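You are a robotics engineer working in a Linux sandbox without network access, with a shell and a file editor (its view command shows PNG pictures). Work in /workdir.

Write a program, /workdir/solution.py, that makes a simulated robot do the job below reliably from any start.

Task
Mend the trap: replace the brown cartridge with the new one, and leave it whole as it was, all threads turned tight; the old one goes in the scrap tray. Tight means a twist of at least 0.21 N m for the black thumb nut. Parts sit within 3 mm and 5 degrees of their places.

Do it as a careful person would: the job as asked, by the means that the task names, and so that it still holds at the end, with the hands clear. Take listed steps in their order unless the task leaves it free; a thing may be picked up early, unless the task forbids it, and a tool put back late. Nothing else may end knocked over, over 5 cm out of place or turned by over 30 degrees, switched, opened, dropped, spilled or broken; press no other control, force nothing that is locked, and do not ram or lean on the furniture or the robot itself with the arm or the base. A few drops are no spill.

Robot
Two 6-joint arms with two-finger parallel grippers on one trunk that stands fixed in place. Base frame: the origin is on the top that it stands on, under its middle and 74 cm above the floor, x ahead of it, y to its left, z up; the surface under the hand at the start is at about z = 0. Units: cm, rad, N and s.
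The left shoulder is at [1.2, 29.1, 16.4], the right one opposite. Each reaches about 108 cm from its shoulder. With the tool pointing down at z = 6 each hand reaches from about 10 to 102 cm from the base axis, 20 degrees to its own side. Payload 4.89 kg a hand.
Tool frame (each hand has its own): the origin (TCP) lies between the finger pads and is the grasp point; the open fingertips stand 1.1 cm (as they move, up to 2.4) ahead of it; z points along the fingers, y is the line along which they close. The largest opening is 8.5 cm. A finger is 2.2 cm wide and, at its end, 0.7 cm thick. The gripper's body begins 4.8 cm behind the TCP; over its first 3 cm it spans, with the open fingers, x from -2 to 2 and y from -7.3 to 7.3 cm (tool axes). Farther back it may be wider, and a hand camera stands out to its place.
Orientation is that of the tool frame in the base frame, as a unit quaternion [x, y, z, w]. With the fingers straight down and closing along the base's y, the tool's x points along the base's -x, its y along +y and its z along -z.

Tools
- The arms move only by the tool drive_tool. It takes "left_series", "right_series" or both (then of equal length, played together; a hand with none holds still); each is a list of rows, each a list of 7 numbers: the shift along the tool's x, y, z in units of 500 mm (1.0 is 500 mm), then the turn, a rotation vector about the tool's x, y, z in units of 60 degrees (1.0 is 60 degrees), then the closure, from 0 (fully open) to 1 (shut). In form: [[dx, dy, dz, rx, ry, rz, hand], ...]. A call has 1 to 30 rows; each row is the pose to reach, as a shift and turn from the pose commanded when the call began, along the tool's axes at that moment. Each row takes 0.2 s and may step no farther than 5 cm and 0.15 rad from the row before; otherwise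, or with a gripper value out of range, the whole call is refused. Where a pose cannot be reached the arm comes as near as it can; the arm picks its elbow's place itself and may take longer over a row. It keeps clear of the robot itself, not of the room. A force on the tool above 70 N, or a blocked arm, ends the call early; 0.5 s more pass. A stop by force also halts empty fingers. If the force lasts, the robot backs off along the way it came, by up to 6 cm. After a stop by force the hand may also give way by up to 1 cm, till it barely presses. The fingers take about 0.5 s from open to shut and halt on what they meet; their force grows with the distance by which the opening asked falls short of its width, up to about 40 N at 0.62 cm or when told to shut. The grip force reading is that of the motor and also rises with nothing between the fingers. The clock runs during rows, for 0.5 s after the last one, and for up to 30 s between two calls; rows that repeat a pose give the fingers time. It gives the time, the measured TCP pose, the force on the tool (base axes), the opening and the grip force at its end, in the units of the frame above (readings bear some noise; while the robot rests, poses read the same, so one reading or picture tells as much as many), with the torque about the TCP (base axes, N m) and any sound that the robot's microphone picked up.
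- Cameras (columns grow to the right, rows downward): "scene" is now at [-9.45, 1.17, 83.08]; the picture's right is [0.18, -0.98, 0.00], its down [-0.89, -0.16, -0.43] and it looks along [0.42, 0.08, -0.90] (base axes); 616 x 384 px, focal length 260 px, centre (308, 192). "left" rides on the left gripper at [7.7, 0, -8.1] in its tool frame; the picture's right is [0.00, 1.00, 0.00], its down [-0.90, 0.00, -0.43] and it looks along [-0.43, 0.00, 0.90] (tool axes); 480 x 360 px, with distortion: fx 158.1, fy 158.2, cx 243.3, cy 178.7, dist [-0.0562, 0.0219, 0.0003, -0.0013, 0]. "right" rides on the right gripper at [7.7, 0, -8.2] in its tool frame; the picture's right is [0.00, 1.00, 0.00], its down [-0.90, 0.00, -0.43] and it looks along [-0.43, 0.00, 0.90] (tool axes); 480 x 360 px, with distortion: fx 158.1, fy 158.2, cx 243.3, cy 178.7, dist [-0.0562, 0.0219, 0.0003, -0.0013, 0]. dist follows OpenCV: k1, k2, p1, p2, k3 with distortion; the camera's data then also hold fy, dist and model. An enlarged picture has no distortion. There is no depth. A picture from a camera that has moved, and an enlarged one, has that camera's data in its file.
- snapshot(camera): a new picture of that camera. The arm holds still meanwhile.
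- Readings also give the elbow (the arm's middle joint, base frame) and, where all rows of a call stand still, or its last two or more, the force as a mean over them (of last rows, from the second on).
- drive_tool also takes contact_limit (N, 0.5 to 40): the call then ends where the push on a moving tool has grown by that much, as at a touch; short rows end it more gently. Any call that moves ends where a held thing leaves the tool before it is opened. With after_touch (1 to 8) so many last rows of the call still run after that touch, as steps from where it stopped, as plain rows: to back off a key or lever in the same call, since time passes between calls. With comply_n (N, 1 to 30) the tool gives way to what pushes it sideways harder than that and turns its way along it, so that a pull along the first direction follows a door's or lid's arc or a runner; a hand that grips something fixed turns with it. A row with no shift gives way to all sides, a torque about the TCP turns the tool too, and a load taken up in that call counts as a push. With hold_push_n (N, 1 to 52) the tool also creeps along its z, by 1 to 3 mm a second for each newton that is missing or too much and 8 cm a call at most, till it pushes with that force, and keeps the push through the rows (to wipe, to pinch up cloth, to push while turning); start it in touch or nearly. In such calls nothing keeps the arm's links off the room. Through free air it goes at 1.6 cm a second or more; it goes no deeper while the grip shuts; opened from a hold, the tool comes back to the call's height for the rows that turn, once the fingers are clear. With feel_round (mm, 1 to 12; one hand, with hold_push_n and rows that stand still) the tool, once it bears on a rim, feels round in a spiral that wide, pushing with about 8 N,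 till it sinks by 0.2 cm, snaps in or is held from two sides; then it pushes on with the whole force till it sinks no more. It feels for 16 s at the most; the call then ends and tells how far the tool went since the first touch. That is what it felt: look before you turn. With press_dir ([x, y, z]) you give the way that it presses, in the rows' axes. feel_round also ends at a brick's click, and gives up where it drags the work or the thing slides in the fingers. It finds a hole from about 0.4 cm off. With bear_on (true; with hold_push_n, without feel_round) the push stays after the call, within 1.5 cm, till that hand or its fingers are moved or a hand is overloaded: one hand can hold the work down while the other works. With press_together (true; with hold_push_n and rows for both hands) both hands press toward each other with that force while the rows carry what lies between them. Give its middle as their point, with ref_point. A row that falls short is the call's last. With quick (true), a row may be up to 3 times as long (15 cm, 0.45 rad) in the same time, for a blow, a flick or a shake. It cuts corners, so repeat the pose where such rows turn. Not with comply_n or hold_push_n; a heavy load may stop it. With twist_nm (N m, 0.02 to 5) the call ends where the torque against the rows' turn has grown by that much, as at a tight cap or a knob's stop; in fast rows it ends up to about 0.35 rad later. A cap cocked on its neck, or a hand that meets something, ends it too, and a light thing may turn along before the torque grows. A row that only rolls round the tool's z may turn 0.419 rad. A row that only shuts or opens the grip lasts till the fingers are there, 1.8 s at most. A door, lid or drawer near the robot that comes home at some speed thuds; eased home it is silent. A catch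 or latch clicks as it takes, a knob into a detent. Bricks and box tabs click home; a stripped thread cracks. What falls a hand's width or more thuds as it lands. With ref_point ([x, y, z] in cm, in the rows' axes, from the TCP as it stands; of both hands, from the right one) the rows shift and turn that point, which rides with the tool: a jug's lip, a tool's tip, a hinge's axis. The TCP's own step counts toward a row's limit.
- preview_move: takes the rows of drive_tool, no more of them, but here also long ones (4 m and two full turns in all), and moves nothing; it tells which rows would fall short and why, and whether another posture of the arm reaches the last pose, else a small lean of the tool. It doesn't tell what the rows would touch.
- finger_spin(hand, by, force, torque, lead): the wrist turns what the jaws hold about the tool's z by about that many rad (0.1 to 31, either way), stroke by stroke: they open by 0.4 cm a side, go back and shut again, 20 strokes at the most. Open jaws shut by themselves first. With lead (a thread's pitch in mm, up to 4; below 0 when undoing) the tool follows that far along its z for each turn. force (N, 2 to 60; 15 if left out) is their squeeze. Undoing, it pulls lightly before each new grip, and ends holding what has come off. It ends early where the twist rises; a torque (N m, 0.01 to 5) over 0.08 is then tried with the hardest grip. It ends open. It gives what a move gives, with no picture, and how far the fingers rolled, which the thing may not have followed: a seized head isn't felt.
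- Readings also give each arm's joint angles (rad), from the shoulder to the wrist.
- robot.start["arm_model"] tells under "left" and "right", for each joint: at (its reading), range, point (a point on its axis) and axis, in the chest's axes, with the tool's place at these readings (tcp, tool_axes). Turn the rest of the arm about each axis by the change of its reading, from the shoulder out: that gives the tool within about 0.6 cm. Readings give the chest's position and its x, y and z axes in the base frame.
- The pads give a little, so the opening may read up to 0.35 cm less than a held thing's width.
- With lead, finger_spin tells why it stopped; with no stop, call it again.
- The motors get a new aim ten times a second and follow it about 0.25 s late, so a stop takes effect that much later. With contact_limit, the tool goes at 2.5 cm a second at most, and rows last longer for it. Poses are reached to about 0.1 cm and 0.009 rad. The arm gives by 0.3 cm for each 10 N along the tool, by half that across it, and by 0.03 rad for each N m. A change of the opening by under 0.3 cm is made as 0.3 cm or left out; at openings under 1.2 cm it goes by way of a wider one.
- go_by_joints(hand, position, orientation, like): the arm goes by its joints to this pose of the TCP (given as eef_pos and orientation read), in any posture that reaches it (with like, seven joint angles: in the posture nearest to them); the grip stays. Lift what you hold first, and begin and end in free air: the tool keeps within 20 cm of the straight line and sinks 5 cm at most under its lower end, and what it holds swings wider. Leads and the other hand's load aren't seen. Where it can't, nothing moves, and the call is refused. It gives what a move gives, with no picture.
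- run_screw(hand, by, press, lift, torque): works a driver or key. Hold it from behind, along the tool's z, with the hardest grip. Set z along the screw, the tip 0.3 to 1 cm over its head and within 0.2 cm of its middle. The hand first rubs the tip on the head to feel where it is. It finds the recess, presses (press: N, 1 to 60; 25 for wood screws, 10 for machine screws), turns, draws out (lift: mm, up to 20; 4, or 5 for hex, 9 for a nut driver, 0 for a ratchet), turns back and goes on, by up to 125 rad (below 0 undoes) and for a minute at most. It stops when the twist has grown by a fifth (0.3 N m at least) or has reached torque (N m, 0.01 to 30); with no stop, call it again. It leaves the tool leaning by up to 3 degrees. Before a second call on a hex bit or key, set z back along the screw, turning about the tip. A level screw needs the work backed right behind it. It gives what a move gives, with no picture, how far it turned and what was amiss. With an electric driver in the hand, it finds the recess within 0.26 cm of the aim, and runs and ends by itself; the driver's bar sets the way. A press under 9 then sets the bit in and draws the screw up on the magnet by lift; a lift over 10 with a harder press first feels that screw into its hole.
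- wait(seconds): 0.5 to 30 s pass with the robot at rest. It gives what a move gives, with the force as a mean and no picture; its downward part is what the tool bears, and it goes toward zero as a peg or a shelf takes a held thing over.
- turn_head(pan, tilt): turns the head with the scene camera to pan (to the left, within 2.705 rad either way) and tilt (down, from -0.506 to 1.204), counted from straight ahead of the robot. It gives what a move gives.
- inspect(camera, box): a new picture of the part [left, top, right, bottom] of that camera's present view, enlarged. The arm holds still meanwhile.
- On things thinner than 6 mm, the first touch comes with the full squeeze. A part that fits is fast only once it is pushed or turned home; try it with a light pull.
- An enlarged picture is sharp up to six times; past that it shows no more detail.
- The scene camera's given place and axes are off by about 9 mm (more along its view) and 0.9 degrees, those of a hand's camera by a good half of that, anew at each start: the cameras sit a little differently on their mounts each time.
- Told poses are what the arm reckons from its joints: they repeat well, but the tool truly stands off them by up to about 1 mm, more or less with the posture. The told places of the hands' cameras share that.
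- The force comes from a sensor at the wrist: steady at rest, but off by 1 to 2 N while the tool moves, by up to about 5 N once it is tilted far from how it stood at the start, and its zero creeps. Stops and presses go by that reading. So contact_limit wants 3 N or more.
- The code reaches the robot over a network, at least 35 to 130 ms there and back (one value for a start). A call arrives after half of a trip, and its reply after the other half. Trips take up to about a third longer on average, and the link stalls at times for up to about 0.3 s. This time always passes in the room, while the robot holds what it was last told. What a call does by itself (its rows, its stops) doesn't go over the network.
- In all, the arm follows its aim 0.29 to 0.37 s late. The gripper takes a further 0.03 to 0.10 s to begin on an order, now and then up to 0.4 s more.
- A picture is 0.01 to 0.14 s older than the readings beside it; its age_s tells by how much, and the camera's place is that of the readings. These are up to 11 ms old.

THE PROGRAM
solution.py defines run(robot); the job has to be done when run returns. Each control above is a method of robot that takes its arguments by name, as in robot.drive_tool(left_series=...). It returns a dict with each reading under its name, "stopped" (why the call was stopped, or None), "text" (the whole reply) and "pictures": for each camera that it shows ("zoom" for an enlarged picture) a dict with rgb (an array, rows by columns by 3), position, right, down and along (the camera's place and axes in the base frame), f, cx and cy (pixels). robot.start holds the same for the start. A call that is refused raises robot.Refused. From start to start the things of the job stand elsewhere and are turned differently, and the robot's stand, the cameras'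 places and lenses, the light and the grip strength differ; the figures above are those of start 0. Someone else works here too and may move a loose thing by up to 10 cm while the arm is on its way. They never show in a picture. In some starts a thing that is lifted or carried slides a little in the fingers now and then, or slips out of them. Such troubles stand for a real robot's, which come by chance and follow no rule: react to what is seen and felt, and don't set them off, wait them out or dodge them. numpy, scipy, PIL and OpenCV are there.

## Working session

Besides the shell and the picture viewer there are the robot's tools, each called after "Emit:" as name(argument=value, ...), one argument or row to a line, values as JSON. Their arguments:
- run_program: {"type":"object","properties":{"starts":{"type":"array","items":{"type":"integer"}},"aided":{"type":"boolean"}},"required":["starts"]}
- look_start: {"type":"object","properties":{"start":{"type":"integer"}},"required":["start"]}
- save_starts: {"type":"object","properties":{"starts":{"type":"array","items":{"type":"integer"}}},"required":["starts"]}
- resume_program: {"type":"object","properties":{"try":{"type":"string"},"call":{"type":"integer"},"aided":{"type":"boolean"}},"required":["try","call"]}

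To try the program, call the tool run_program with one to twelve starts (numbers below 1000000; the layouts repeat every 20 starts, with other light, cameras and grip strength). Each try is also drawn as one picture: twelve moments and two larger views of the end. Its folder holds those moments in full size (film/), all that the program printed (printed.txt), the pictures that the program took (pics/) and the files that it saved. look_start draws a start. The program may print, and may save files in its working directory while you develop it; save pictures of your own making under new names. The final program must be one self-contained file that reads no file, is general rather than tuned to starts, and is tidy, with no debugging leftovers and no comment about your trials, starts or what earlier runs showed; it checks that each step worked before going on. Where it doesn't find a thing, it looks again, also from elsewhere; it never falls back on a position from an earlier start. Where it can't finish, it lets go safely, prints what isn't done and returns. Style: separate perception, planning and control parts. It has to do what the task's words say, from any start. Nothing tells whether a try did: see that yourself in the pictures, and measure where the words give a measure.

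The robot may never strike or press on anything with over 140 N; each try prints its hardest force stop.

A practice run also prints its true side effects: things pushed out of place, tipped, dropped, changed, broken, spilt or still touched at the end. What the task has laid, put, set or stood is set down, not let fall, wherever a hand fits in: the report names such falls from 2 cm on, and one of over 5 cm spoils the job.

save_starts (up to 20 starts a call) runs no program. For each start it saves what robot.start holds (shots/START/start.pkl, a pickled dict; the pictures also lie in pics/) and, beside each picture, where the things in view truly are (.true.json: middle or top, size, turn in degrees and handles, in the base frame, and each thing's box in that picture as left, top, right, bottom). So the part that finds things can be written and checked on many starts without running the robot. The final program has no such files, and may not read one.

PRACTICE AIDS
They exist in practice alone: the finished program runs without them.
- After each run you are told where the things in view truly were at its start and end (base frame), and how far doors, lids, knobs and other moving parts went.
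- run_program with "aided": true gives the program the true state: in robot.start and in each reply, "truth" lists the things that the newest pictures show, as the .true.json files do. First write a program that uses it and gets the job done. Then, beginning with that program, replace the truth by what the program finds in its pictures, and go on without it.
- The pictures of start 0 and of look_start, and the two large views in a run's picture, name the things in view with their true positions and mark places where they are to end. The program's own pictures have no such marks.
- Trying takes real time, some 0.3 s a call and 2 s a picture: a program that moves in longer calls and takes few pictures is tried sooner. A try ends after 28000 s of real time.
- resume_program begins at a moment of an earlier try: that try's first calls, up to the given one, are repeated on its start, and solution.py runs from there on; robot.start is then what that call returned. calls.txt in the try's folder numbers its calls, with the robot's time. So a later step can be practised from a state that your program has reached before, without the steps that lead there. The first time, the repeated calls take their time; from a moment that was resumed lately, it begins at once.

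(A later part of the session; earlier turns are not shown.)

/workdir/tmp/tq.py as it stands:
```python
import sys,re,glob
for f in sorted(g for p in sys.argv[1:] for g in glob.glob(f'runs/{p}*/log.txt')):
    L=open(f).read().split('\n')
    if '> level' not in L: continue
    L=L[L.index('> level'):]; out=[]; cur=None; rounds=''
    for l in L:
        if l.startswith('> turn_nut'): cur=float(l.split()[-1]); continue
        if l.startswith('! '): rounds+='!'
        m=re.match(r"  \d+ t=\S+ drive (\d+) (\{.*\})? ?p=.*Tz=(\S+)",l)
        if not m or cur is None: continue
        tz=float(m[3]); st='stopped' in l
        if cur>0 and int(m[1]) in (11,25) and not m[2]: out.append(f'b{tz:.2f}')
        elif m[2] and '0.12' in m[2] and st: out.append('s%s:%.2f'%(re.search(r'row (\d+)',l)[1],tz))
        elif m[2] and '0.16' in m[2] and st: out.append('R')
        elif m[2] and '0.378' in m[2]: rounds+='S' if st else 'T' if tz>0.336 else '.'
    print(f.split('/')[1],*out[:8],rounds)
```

Emit:
run_program(
  starts=[55,56,57,58,59,60,61,62,63,64,65,66],
  aided=true,
)

```text
start 55: the program ran to its end; ended at 1001 s after 527 calls; force stops 0; side effects: none; picture: runs/023_start55/film.png
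truly, at the start (base frame, cm): new cartridge middle [14.5, -12.2, 2.8], turned -1.0 degrees; clear trap hood middle [28.5, -5.0, 6.8], turned -90.0 degrees; red clamp bar middle [28.5, -5.0, 10.9], turned -90.0 degrees; black thumb nut middle [28.5, -0.6, 12.4], turned -90.0 degrees; black thumb nut middle [28.5, -9.4, 12.4], turned -90.0 degrees; brown cartridge middle [28.5, -5.0, 6.1], turned -90.0 degrees; scrap tray top [30.5, 19.0, 0.4], turned -90.0 degrees; leaflet middle [59.2, 2.6, 13.3], turned -95.0 degrees; cream stem knob middle [43.5, -30.0, 2.8], turned 90.0 degrees; cream stem knob middle [43.5, -36.0, 2.8], turned 90.0 degrees; cream stem knob middle [36.9, -30.0, 2.8], turned -90.0 degrees; cream stem knob middle [36.9, -36.0, 2.8], turned -90.0 degrees; scrap tray middle [30.5, 19.0, 2.0], turned -90.0 degrees; fittings board middle [33.5, -33.0, 1.5], turned -90.0 degrees; centring ring middle [32.9, -30.0, 1.8], turned -90.0 degrees; centring ring middle [32.9, -36.0, 1.8], turned -90.0 degrees
truly, at the end (base frame, cm): new cartridge middle [28.6, -5.0, 6.1], turned -1.0 degrees; clear trap hood middle [28.5, -5.0, 6.8], turned -90.0 degrees; red clamp bar middle [28.5, -5.0, 10.9], turned -90.0 degrees; black thumb nut middle [28.5, -0.6, 12.4], turned -97.0 degrees; black thumb nut middle [28.5, -9.4, 12.4], turned -86.0 degrees; brown cartridge middle [30.1, 19.2, 3.2], turned -90.0 degrees; scrap tray top [30.5, 19.0, 0.4], turned -90.0 degrees; scrap tray middle [30.5, 19.0, 2.0], turned -90.0 degrees; leaflet middle [59.2, 2.6, 13.3], turned -95.0 degrees; cream stem knob middle [36.9, -30.0, 2.8], turned -90.0 degrees; hose nipple middle [28.3, -30.0, 2.6], turned -90.0 degrees; knurled union nut middle [23.5, -29.7, 1.9], turned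 -90.0 degrees; centring ring middle [32.9, -30.0, 1.8], turned -90.0 degrees; cream stem knob middle [43.5, -30.0, 2.8], turned 90.0 degrees
[[46, 31, 32], [53, 43, 35]]

start 56: the program ran to its end; ended at 1190 s after 637 calls; force stops 0; side effects: none; picture: runs/023_start56/film.png
truly, at the start (base frame, cm): new cartridge middle [37.5, -14.5, 2.8], turned -118.0 degrees; clear trap hood middle [28.5, -5.0, 6.8], turned -90.0 degrees; red clamp bar middle [28.5, -5.0, 10.9], turned -90.0 degrees; black thumb nut middle [28.5, -0.6, 12.4], turned -90.0 degrees; black thumb nut middle [28.5, -9.4, 12.4], turned -90.0 degrees; brown cartridge middle [28.5, -5.0, 6.1], turned -90.0 degrees; scrap tray top [30.5, 19.0, 0.4], turned -90.0 degrees; cream stem knob middle [43.5, -36.0, 2.8], turned 90.0 degrees; leaflet middle [61.9, -62.0, 13.3], turned -90.0 degrees; cream stem knob middle [43.5, -30.0, 2.8], turned 90.0 degrees; leaflet middle [55.0, -3.3, 13.3], turned -86.0 degrees; cream stem knob middle [36.9, -36.0, 2.8], turned -90.0 degrees; cream stem knob middle [36.9, -30.0, 2.8], turned -90.0 degrees; fittings board middle [33.5, -33.0, 1.5], turned -90.0 degrees; scrap tray middle [30.5, 19.0, 2.0], turned -90.0 degrees; centring ring middle [32.9, -36.0, 1.8], turned -90.0 degrees
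truly, at the end (base frame, cm): new cartridge middle [28.5, -4.9, 6.1], turned -118.0 degrees; clear trap hood middle [28.5, -4.9, 6.8], turned -90.0 degrees; red clamp bar middle [28.5, -5.0, 10.9], turned -89.0 degrees; black thumb nut middle [28.5, -0.6, 12.4], turned -78.0 degrees; black thumb nut middle [28.5, -9.4, 12.4], turned -115.0 degrees; brown cartridge middle [30.1, 19.1, 3.2], turned -90.0 degrees; scrap tray top [30.5, 19.0, 0.4], turned -90.0 degrees; leaflet middle [55.0, -3.3, 13.3], turned -86.0 degrees; scrap tray middle [30.5, 19.0, 2.0], turned -90.0 degrees; cream stem knob middle [36.9, -30.0, 2.8], turned -90.0 degrees; hose nipple middle [28.3, -30.0, 2.6], turned -90.0 degrees; knurled union nut middle [23.5, -29.7, 1.9], turned -90.0 degrees; centring ring middle [32.9, -30.0, 1.8], turned -90.0 degrees; cream stem knob middle [43.5, -30.0, 2.8], turned 90.0 degrees
[[29, 13, 34], [15, 23, 4]]

start 57: the program ran to its end; ended at 1089 s after 545 calls; force stops 0; side effects: none; picture: runs/023_start57/film.png
truly, at the start (base frame, cm): new cartridge middle [11.5, -5.7, 2.8], turned 124.0 degrees; clear trap hood middle [23.5, 5.0, 6.8], turned -90.0 degrees; red clamp bar middle [23.5, 5.0, 10.9], turned -90.0 degrees; black thumb nut middle [23.5, 9.4, 12.4], turned -90.0 degrees; black thumb nut middle [23.5, 0.6, 12.4], turned -90.0 degrees; brown cartridge middle [23.5, 5.0, 6.1], turned -90.0 degrees; scrap tray top [25.5, 29.0, 0.4], turned -90.0 degrees; leaflet middle [50.9, 14.0, 13.3], turned -75.0 degrees; scrap tray middle [25.5, 29.0, 2.0], turned -90.0 degrees; cream stem knob middle [38.5, -20.0, 2.8], turned 90.0 degrees; cream stem knob middle [38.5, -26.0, 2.8], turned 90.0 degrees; cream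 stem knob middle [31.9, -20.0, 2.8], turned -90.0 degrees
truly, at the end (base frame, cm): new cartridge middle [23.5, 5.0, 6.1], turned 79.0 degrees; clear trap hood middle [23.5, 5.0, 6.8], turned -89.0 degrees; red clamp bar middle [23.5, 5.0, 10.9], turned -90.0 degrees; black thumb nut middle [23.5, 9.4, 12.4], turned -91.0 degrees; black thumb nut middle [23.5, 0.6, 12.4], turned -87.0 degrees; brown cartridge middle [25.7, 28.9, 3.2], turned -90.0 degrees; scrap tray top [25.5, 29.0, 0.4], turned -90.0 degrees; leaflet middle [50.9, 14.0, 13.3], turned -75.0 degrees; scrap tray middle [25.5, 29.0, 2.0], turned -90.0 degrees; cream stem knob middle [31.9, -20.0, 2.8], turned -90.0 degrees; hose nipple middle [23.3, -20.0, 2.6], turned -90.0 degrees; knurled union nut middle [18.5, -19.7, 1.9], turned -90.0 degrees; centring ring middle [27.9, -20.0, 1.8], turned -90.0 degrees; cream stem knob middle [38.5, -20.0, 2.8], turned 90.0 degrees
[[31, 59, 77], [19, 18, 41]]

start 58: the program ran to its end; ended at 1154 s after 598 calls; force stops 0; side effects: none; picture: runs/023_start58/film.png
truly, at the start (base frame, cm): new cartridge middle [22.5, -20.7, 2.8], turned 172.0 degrees; clear trap hood middle [28.5, -5.0, 6.8], turned -90.0 degrees; red clamp bar middle [28.5, -5.0, 10.9], turned -90.0 degrees; black thumb nut middle [28.5, -0.6, 12.4], turned -90.0 degrees; black thumb nut middle [28.5, -9.4, 12.4], turned -90.0 degrees; brown cartridge middle [28.5, -5.0, 6.1], turned -90.0 degrees; scrap tray top [30.5, 19.0, 0.4], turned -90.0 degrees; leaflet middle [58.8, -1.0, 13.3], turned -81.0 degrees; cream stem knob middle [43.5, -30.0, 2.8], turned 90.0 degrees; cream stem knob middle [43.5, -36.0, 2.8], turned 90.0 degrees; cream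 stem knob middle [36.9, -30.0, 2.8], turned -90.0 degrees; cream stem knob middle [36.9, -36.0, 2.8], turned -90.0 degrees; scrap tray middle [30.5, 19.0, 2.0], turned -90.0 degrees; fittings board middle [33.5, -33.0, 1.5], turned -90.0 degrees; centring ring middle [32.9, -30.0, 1.8], turned -90.0 degrees; centring ring middle [32.9, -36.0, 1.8], turned -90.0 degrees
truly, at the end (base frame, cm): new cartridge middle [28.5, -5.0, 6.1], turned -37.0 degrees; clear trap hood middle [28.5, -5.0, 6.8], turned -88.0 degrees; red clamp bar middle [28.4, -5.0, 10.9], turned -90.0 degrees; black thumb nut middle [28.5, -0.6, 12.4], turned -96.0 degrees; black thumb nut middle [28.5, -9.4, 12.4], turned -87.0 degrees; brown cartridge middle [30.1, 19.1, 3.2], turned -90.0 degrees; scrap tray top [30.5, 19.0, 0.4], turned -90.0 degrees; scrap tray middle [30.5, 19.0, 2.0], turned -90.0 degrees; leaflet middle [58.8, -1.0, 13.3], turned -81.0 degrees; cream stem knob middle [36.9, -30.0, 2.8], turned -90.0 degrees; hose nipple middle [28.3, -30.0, 2.6], turned -90.0 degrees; knurled union nut middle [23.5, -29.7, 1.9], turned -90.0 degrees; centring ring middle [32.9, -30.0, 1.8], turned -90.0 degrees; cream stem knob middle [43.5, -30.0, 2.8], turned 90.0 degrees
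[[63, 77, 55], [58, 69, 52]]

start 59: the program ran to its end; ended at 1111 s after 562 calls; force stops 0; side effects: none; picture: runs/023_start59/film.png
truly, at the start (base frame, cm): new cartridge middle [38.7, 0.4, 2.8], turned 94.0 degrees; clear trap hood middle [28.5, -5.0, 6.8], turned -90.0 degrees; red clamp bar middle [28.5, -5.0, 10.9], turned -90.0 degrees; black thumb nut middle [28.5, -0.6, 12.4], turned -90.0 degrees; black thumb nut middle [28.5, -9.4, 12.4], turned -90.0 degrees; brown cartridge middle [28.5, -5.0, 6.1], turned -90.0 degrees; scrap tray top [30.5, 19.0, 0.4], turned -90.0 degrees; leaflet middle [55.3, -0.9, 13.3], turned -84.0 degrees; cream stem knob middle [43.5, -30.0, 2.8], turned 90.0 degrees; cream stem knob middle [36.9, -30.0, 2.8], turned -90.0 degrees; cream stem knob middle [43.5, -36.0, 2.8], turned 90.0 degrees; cream stem knob middle [36.9, -36.0, 2.8], turned -90.0 degrees; fittings board middle [33.5, -33.0, 1.5], turned -90.0 degrees; centring ring middle [32.9, -30.0, 1.8], turned -90.0 degrees; centring ring middle [32.9, -36.0, 1.8], turned -90.0 degrees; hose nipple middle [28.3, -30.0, 2.6], turned -90.0 degrees
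truly, at the end (base frame, cm): new cartridge middle [28.5, -5.0, 6.1], turned 139.0 degrees; clear trap hood middle [28.4, -5.0, 6.8], turned -90.0 degrees; red clamp bar middle [28.5, -5.0, 10.9], turned -89.0 degrees; black thumb nut middle [28.5, -0.6, 12.4], turned -94.0 degrees; black thumb nut middle [28.5, -9.4, 12.4], turned -88.0 degrees; brown cartridge middle [30.4, 19.2, 3.2], turned -90.0 degrees; scrap tray top [30.5, 19.0, 0.4], turned -90.0 degrees; leaflet middle [55.3, -0.9, 13.3], turned -84.0 degrees; scrap tray middle [30.5, 19.0, 2.0], turned -90.0 degrees; cream stem knob middle [36.9, -30.0, 2.8], turned -90.0 degrees; hose nipple middle [28.3, -30.0, 2.6], turned -90.0 degrees; knurled union nut middle [23.5, -29.7, 1.9], turned -90.0 degrees; centring ring middle [32.9, -30.0, 1.8], turned -90.0 degrees; cream stem knob middle [43.5, -30.0, 2.8], turned 90.0 degrees
[[22, 8, 14], [35, 25, 16]]

start 60: the program ran to its end; ended at 1187 s after 602 calls; force stops 0; side effects: none; picture: runs/023_start60/film.png
truly, at the start (base frame, cm): new cartridge middle [28.1, -20.1, 2.8], turned 31.0 degrees; clear trap hood middle [28.5, -5.0, 6.8], turned -90.0 degrees; red clamp bar middle [28.5, -5.0, 10.9], turned -90.0 degrees; black thumb nut middle [28.5, -0.6, 12.4], turned -90.0 degrees; black thumb nut middle [28.5, -9.4, 12.4], turned -90.0 degrees; brown cartridge middle [28.5, -5.0, 6.1], turned -90.0 degrees; scrap tray top [30.5, 19.0, 0.4], turned -90.0 degrees; leaflet middle [56.9, 0.9, 13.3], turned -80.0 degrees; cream stem knob middle [43.5, -36.0, 2.8], turned 90.0 degrees; cream stem knob middle [43.5, -30.0, 2.8], turned 90.0 degrees; leaflet middle [61.9, -62.0, 13.3], turned -90.0 degrees; cream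 stem knob middle [36.9, -36.0, 2.8], turned -90.0 degrees; cream stem knob middle [36.9, -30.0, 2.8], turned -90.0 degrees; fittings board middle [33.5, -33.0, 1.5], turned -90.0 degrees; scrap tray middle [30.5, 19.0, 2.0], turned -90.0 degrees; centring ring middle [32.9, -36.0, 1.8], turned -90.0 degrees
truly, at the end (base frame, cm): new cartridge middle [28.5, -5.0, 6.1], turned 169.0 degrees; clear trap hood middle [28.5, -4.9, 6.8], turned -90.0 degrees; red clamp bar middle [28.5, -5.1, 10.9], turned -89.0 degrees; black thumb nut middle [28.5, -0.6, 12.4], turned -62.0 degrees; black thumb nut middle [28.5, -9.4, 12.4], turned -114.0 degrees; brown cartridge middle [30.3, 19.1, 3.2], turned -97.0 degrees; scrap tray top [30.5, 19.0, 0.4], turned -90.0 degrees; leaflet middle [56.9, 0.9, 13.3], turned -80.0 degrees; scrap tray middle [30.5, 19.0, 2.0], turned -90.0 degrees; cream stem knob middle [36.9, -30.0, 2.8], turned -90.0 degrees; hose nipple middle [28.3, -30.0, 2.6], turned -90.0 degrees; knurled union nut middle [23.5, -29.7, 1.9], turned -90.0 degrees; centring ring middle [32.9, -30.0, 1.8], turned -90.0 degrees; cream stem knob middle [43.5, -30.0, 2.8], turned 90.0 degrees
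[[-9, -19, 48], [10, 24, 21]]

start 61: the program ran to its end; ended at 1143 s after 616 calls; force stops 0; side effects: none; picture: runs/023_start61/film.png
truly, at the start (base frame, cm): new cartridge middle [40.0, -12.2, 2.8], turned 8.0 degrees; clear trap hood middle [28.5, -5.0, 6.8], turned -90.0 degrees; red clamp bar middle [28.5, -5.0, 10.9], turned -90.0 degrees; black thumb nut middle [28.5, -0.6, 12.4], turned -90.0 degrees; black thumb nut middle [28.5, -9.4, 12.4], turned -90.0 degrees; brown cartridge middle [28.5, -5.0, 6.1], turned -90.0 degrees; scrap tray top [30.5, 19.0, 0.4], turned -90.0 degrees; cream stem knob middle [43.5, -30.0, 2.8], turned 90.0 degrees; cream stem knob middle [43.5, -36.0, 2.8], turned 90.0 degrees; cream stem knob middle [36.9, -30.0, 2.8], turned -90.0 degrees; cream stem knob middle [36.9, -36.0, 2.8], turned -90.0 degrees; leaflet middle [61.7, -10.8, 13.3], turned -91.0 degrees; fittings board middle [33.5, -33.0, 1.5], turned -90.0 degrees; centring ring middle [32.9, -30.0, 1.8], turned -90.0 degrees; centring ring middle [32.9, -36.0, 1.8], turned -90.0 degrees; hose nipple middle [28.3, -30.0, 2.6], turned -90.0 degrees
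truly, at the end (base frame, cm): new cartridge middle [28.5, -5.0, 6.1], turned 8.0 degrees; clear trap hood middle [28.5, -5.0, 6.8], turned -89.0 degrees; red clamp bar middle [28.5, -5.0, 10.9], turned -90.0 degrees; black thumb nut middle [28.5, -0.6, 12.4], turned -98.0 degrees; black thumb nut middle [28.5, -9.4, 12.4], turned -87.0 degrees; brown cartridge middle [30.2, 19.1, 3.2], turned -90.0 degrees; scrap tray top [30.5, 19.0, 0.4], turned -90.0 degrees; scrap tray middle [30.5, 19.0, 2.0], turned -90.0 degrees; leaflet middle [61.7, -10.8, 13.3], turned -91.0 degrees; cream stem knob middle [36.9, -30.0, 2.8], turned -90.0 degrees; hose nipple middle [28.3, -30.0, 2.6], turned -90.0 degrees; knurled union nut middle [23.5, -29.7, 1.9], turned -90.0 degrees; centring ring middle [32.9, -30.0, 1.8], turned -90.0 degrees; cream stem knob middle [43.5, -30.0, 2.8], turned 90.0 degrees
[[55, 45, 37], [73, 57, 36]]

start 62: the program ran to its end; ended at 997 s after 540 calls; force stops 0; side effects: none; picture: runs/023_start62/film.png
truly, at the start (base frame, cm): new cartridge middle [41.7, -5.6, 2.8], turned -87.0 degrees; clear trap hood middle [28.5, -5.0, 6.8], turned -90.0 degrees; red clamp bar middle [28.5, -5.0, 10.9], turned -90.0 degrees; black thumb nut middle [28.5, -0.6, 12.4], turned -90.0 degrees; black thumb nut middle [28.5, -9.4, 12.4], turned -90.0 degrees; brown cartridge middle [28.5, -5.0, 6.1], turned -90.0 degrees; scrap tray top [30.5, 19.0, 0.4], turned -90.0 degrees; leaflet middle [60.1, -7.2, 13.3], turned -93.0 degrees; cream stem knob middle [43.5, -30.0, 2.8], turned 90.0 degrees; cream stem knob middle [43.5, -36.0, 2.8], turned 90.0 degrees; cream stem knob middle [36.9, -30.0, 2.8], turned -90.0 degrees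; cream stem knob middle [36.9, -36.0, 2.8], turned -90.0 degrees; fittings board middle [33.5, -33.0, 1.5], turned -90.0 degrees; centring ring middle [32.9, -30.0, 1.8], turned -90.0 degrees; centring ring middle [32.9, -36.0, 1.8], turned -90.0 degrees; scrap tray middle [30.5, 19.0, 2.0], turned -90.0 degrees
truly, at the end (base frame, cm): new cartridge middle [28.5, -5.0, 6.1], turned -87.0 degrees; clear trap hood middle [28.5, -4.9, 6.8], turned -124.0 degrees; red clamp bar middle [28.5, -5.0, 10.9], turned -89.0 degrees; black thumb nut middle [28.5, -0.6, 12.4], turned -96.0 degrees; black thumb nut middle [28.5, -9.4, 12.4], turned -84.0 degrees; brown cartridge middle [30.3, 19.0, 3.2], turned -90.0 degrees; scrap tray top [30.5, 19.0, 0.4], turned -90.0 degrees; scrap tray middle [30.5, 19.0, 2.0], turned -90.0 degrees; leaflet middle [60.1, -7.2, 13.3], turned -93.0 degrees; cream stem knob middle [36.9, -30.0, 2.8], turned -90.0 degrees; hose nipple middle [28.3, -30.0, 2.6], turned -90.0 degrees; knurled union nut middle [23.5, -29.7, 1.9], turned -90.0 degrees; centring ring middle [32.9, -30.0, 1.8], turned -90.0 degrees; cream stem knob middle [43.5, -30.0, 2.8], turned 90.0 degrees
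[[40, 37, 24], [59, 49, 37]]
['175:the part slipped out of the fingers']

start 63: the program ran to its end; ended at 1105 s after 599 calls; force stops 0; side effects: none; picture: runs/023_start63/film.png
truly, at the start (base frame, cm): new cartridge middle [31.8, -22.0, 2.8], turned -147.0 degrees; clear trap hood middle [28.5, -5.0, 6.8], turned -90.0 degrees; red clamp bar middle [28.5, -5.0, 10.9], turned -90.0 degrees; black thumb nut middle [28.5, -0.6, 12.4], turned -90.0 degrees; black thumb nut middle [28.5, -9.4, 12.4], turned -90.0 degrees; brown cartridge middle [28.5, -5.0, 6.1], turned -90.0 degrees; scrap tray top [30.5, 19.0, 0.4], turned -90.0 degrees; leaflet middle [51.9, 2.8, 13.3], turned -86.0 degrees; cream stem knob middle [43.5, -30.0, 2.8], turned 90.0 degrees; cream stem knob middle [43.5, -36.0, 2.8], turned 90.0 degrees; cream stem knob middle [36.9, -30.0, 2.8], turned -90.0 degrees; cream stem knob middle [36.9, -36.0, 2.8], turned -90.0 degrees; fittings board middle [33.5, -33.0, 1.5], turned -90.0 degrees; centring ring middle [32.9, -30.0, 1.8], turned -90.0 degrees; centring ring middle [32.9, -36.0, 1.8], turned -90.0 degrees; hose nipple middle [28.3, -30.0, 2.6], turned -90.0 degrees
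truly, at the end (base frame, cm): new cartridge middle [28.5, -5.0, 6.1], turned 48.0 degrees; clear trap hood middle [28.5, -5.0, 6.8], turned -88.0 degrees; red clamp bar middle [28.5, -5.0, 10.9], turned -90.0 degrees; black thumb nut middle [28.5, -0.6, 12.4], turned -104.0 degrees; black thumb nut middle [28.5, -9.4, 12.4], turned -80.0 degrees; brown cartridge middle [30.5, 19.1, 3.2], turned -90.0 degrees; scrap tray top [30.5, 19.0, 0.4], turned -90.0 degrees; leaflet middle [51.9, 2.8, 13.3], turned -86.0 degrees; scrap tray middle [30.5, 19.0, 2.0], turned -90.0 degrees; cream stem knob middle [36.9, -30.0, 2.8], turned -90.0 degrees; hose nipple middle [28.3, -30.0, 2.6], turned -90.0 degrees; knurled union nut middle [23.5, -29.7, 1.9], turned -90.0 degrees; centring ring middle [32.9, -30.0, 1.8], turned -90.0 degrees; cream stem knob middle [43.5, -30.0, 2.8], turned 90.0 degrees
[[66, 45, 42], [37, 26, 12]]

start 64: the program ran to its end; ended at 1064 s after 557 calls; force stops 0; side effects: none; picture: runs/023_start64/film.png
truly, at the start (base frame, cm): new cartridge middle [39.4, -5.3, 2.8], turned 163.0 degrees; clear trap hood middle [28.5, -5.0, 6.8], turned -90.0 degrees; red clamp bar middle [28.5, -5.0, 10.9], turned -90.0 degrees; black thumb nut middle [28.5, -0.6, 12.4], turned -90.0 degrees; black thumb nut middle [28.5, -9.4, 12.4], turned -90.0 degrees; brown cartridge middle [28.5, -5.0, 6.1], turned -90.0 degrees; scrap tray top [30.5, 19.0, 0.4], turned -90.0 degrees; leaflet middle [59.4, -13.8, 13.3], turned -93.0 degrees; scrap tray middle [30.5, 19.0, 2.0], turned -90.0 degrees; cream stem knob middle [43.5, -30.0, 2.8], turned 90.0 degrees; cream stem knob middle [36.9, -30.0, 2.8], turned -90.0 degrees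; cream stem knob middle [43.5, -36.0, 2.8], turned 90.0 degrees; cream stem knob middle [36.9, -36.0, 2.8], turned -90.0 degrees; fittings board middle [33.5, -33.0, 1.5], turned -90.0 degrees; centring ring middle [32.9, -30.0, 1.8], turned -90.0 degrees
truly, at the end (base frame, cm): new cartridge middle [28.5, -5.0, 6.1], turned 163.0 degrees; clear trap hood middle [28.5, -5.0, 6.8], turned -88.0 degrees; red clamp bar middle [28.5, -5.0, 10.9], turned 90.0 degrees; black thumb nut middle [28.5, -0.6, 12.4], turned -103.0 degrees; black thumb nut middle [28.5, -9.4, 12.4], turned -88.0 degrees; brown cartridge middle [30.4, 19.1, 3.2], turned -84.0 degrees; scrap tray top [30.5, 19.0, 0.4], turned -90.0 degrees; scrap tray middle [30.5, 19.0, 2.0], turned -90.0 degrees; leaflet middle [59.4, -13.8, 13.3], turned -93.0 degrees; cream stem knob middle [36.9, -30.0, 2.8], turned -90.0 degrees; hose nipple middle [28.3, -30.0, 2.6], turned -90.0 degrees; knurled union nut middle [23.5, -29.7, 1.9], turned -90.0 degrees; centring ring middle [32.9, -30.0, 1.8], turned -90.0 degrees; cream stem knob middle [43.5, -30.0, 2.8], turned 90.0 degrees
[[63, 56, 39], [67, 54, 39]]
['269:the fingers did not get hold of the clamp bar']

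start 65: the program ran to its end; ended at 1119 s after 609 calls; force stops 0; side effects: none; picture: runs/023_start65/film.png
truly, at the start (base frame, cm): new cartridge middle [6.6, -11.2, 2.8], turned 131.0 degrees; clear trap hood middle [28.5, -5.0, 6.8], turned -90.0 degrees; red clamp bar middle [28.5, -5.0, 10.9], turned -90.0 degrees; black thumb nut middle [28.5, -0.6, 12.4], turned -90.0 degrees; black thumb nut middle [28.5, -9.4, 12.4], turned -90.0 degrees; brown cartridge middle [28.5, -5.0, 6.1], turned -90.0 degrees; scrap tray top [30.5, 19.0, 0.4], turned -90.0 degrees; leaflet middle [61.1, 6.5, 13.3], turned -92.0 degrees; cream stem knob middle [43.5, -30.0, 2.8], turned 90.0 degrees; cream stem knob middle [43.5, -36.0, 2.8], turned 90.0 degrees; cream stem knob middle [36.9, -30.0, 2.8], turned -90.0 degrees; cream stem knob middle [36.9, -36.0, 2.8], turned -90.0 degrees; fittings board middle [33.5, -33.0, 1.5], turned -90.0 degrees; centring ring middle [32.9, -30.0, 1.8], turned -90.0 degrees; centring ring middle [32.9, -36.0, 1.8], turned -90.0 degrees; leaflet middle [61.9, -62.0, 13.3], turned -90.0 degrees
truly, at the end (base frame, cm): new cartridge middle [28.5, -4.9, 6.1], turned 40.0 degrees; clear trap hood middle [28.5, -4.9, 6.8], turned -88.0 degrees; red clamp bar middle [28.5, -5.0, 10.9], turned -90.0 degrees; black thumb nut middle [28.5, -0.6, 12.4], turned -97.0 degrees; black thumb nut middle [28.5, -9.4, 12.4], turned -85.0 degrees; brown cartridge middle [30.4, 19.1, 3.2], turned -90.0 degrees; scrap tray top [30.5, 19.0, 0.4], turned -90.0 degrees; scrap tray middle [30.5, 19.0, 2.0], turned -90.0 degrees; leaflet middle [61.1, 6.5, 13.3], turned -92.0 degrees; cream stem knob middle [36.9, -30.0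, 2.8], turned -90.0 degrees; hose nipple middle [28.3, -30.0, 2.6], turned -90.0 degrees; knurled union nut middle [23.5, -29.7, 1.9], turned -90.0 degrees; centring ring middle [32.9, -30.0, 1.8], turned -90.0 degrees; cream stem knob middle [43.5, -30.0, 2.8], turned 90.0 degrees
[[71, 50, 38], [63, 61, 47]]

start 66: the program ran to its end; ended at 1146 s after 591 calls; force stops 0; side effects: none; picture: runs/023_start66/film.png
truly, at the start (base frame, cm): new cartridge middle [40.3, -16.9, 2.8], turned 77.0 degrees; clear trap hood middle [28.5, -5.0, 6.8], turned -90.0 degrees; red clamp bar middle [28.5, -5.0, 10.9], turned -90.0 degrees; black thumb nut middle [28.5, -0.6, 12.4], turned -90.0 degrees; black thumb nut middle [28.5, -9.4, 12.4], turned -90.0 degrees; brown cartridge middle [28.5, -5.0, 6.1], turned -90.0 degrees; scrap tray top [30.5, 19.0, 0.4], turned -90.0 degrees; leaflet middle [59.6, -0.6, 13.3], turned -92.0 degrees; cream stem knob middle [43.5, -30.0, 2.8], turned 90.0 degrees; cream stem knob middle [43.5, -36.0, 2.8], turned 90.0 degrees; cream stem knob middle [36.9, -30.0, 2.8], turned -90.0 degrees; cream stem knob middle [36.9, -36.0, 2.8], turned -90.0 degrees; scrap tray middle [30.5, 19.0, 2.0], turned -90.0 degrees; fittings board middle [33.5, -33.0, 1.5], turned -90.0 degrees; centring ring middle [32.9, -30.0, 1.8], turned -90.0 degrees; centring ring middle [32.9, -36.0, 1.8], turned -90.0 degrees
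truly, at the end (base frame, cm): new cartridge middle [28.5, -5.0, 6.1], turned 77.0 degrees; clear trap hood middle [28.5, -5.0, 6.8], turned -90.0 degrees; red clamp bar middle [28.5, -5.0, 10.9], turned -90.0 degrees; black thumb nut middle [28.5, -0.6, 12.4], turned -95.0 degrees; black thumb nut middle [28.5, -9.4, 12.4], turned -88.0 degrees; brown cartridge middle [30.4, 19.0, 3.2], turned -90.0 degrees; scrap tray top [30.5, 19.0, 0.4], turned -90.0 degrees; scrap tray middle [30.5, 19.0, 2.0], turned -90.0 degrees; leaflet middle [59.6, -0.6, 13.3], turned -92.0 degrees; cream stem knob middle [36.9, -30.0, 2.8], turned -90.0 degrees; hose nipple middle [28.3, -30.0, 2.6], turned -90.0 degrees; knurled union nut middle [23.5, -29.7, 1.9], turned -90.0 degrees; centring ring middle [32.9, -30.0, 1.8], turned -90.0 degrees; cream stem knob middle [43.5, -30.0, 2.8], turned 90.0 degrees
[[78, 69, 59], [77, 67, 54]]
```

```bash
cd /workdir; ls; ls runs | tail -15; python3 tmp/tq.py 023 | head -120
```

```text
__pycache__
dev
pics
runs
shots
solution.py
src
start0
tmp
022_start52
022_start53
022_start54
023_start55
023_start56
023_start57
023_start58
023_start59
023_start60
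023_start61
023_start62
023_start63
023_start64
023_start65
023_start66
023_start55 s27:-0.05 b-0.05 s26:-0.11 b-0.05 s20:-0.13 b-0.05 s15:-0.18 S......TSS
023_start56 s25:-0.01 b-0.02 s27:-0.32 b-0.15 s2:-0.12 b0.01 s2:-0.41 S..................SS..SS......SS...SS...SSS
023_start57 s27:-0.14 b-0.04 s17:-0.18 b-0.03 s5:-0.10 b-0.14 .S......TTS
023_start58 s28:-0.10 b0.00 s15:-0.13 b-0.04 s22:-0.12 b0.03 ..........SS
023_start59 s27:-0.09 b-0.04 s28:-0.14 b-0.07 s21:-0.15 b-0.07 s14:-0.19 ....S.....SSS
023_start60 s24:-0.02 b0.03 s27:-0.08 b-0.26 s3:-0.11 b-0.07 s2:-0.55 S..................SS...SS...SSS
023_start61 s25:-0.02 b0.01 s15:-0.06 s22:-0.02 b0.03 ...........TSSS
023_start62 s27:-0.09 b-0.01 s25:-0.06 b0.02 s25:-0.25 b0.02 ..S...SSS
023_start63 s26:-0.10 b-0.03 s15:-0.16 b-0.02 s22:-0.11 b0.02 ..........SS
023_start64 s25:-0.12 b-0.01 s26:-0.06 b0.00 s9:-0.02 b-0.14 s10:0.00 .S..TSS
023_start65 s26:-0.11 b-0.04 s16:-0.08 b-0.01 s26:-0.21 b-0.03 .........SSSS
023_start66 s27:-0.05 b0.01 s14:-0.07 b0.01 s22:-0.08 b0.04 ..........TS
```

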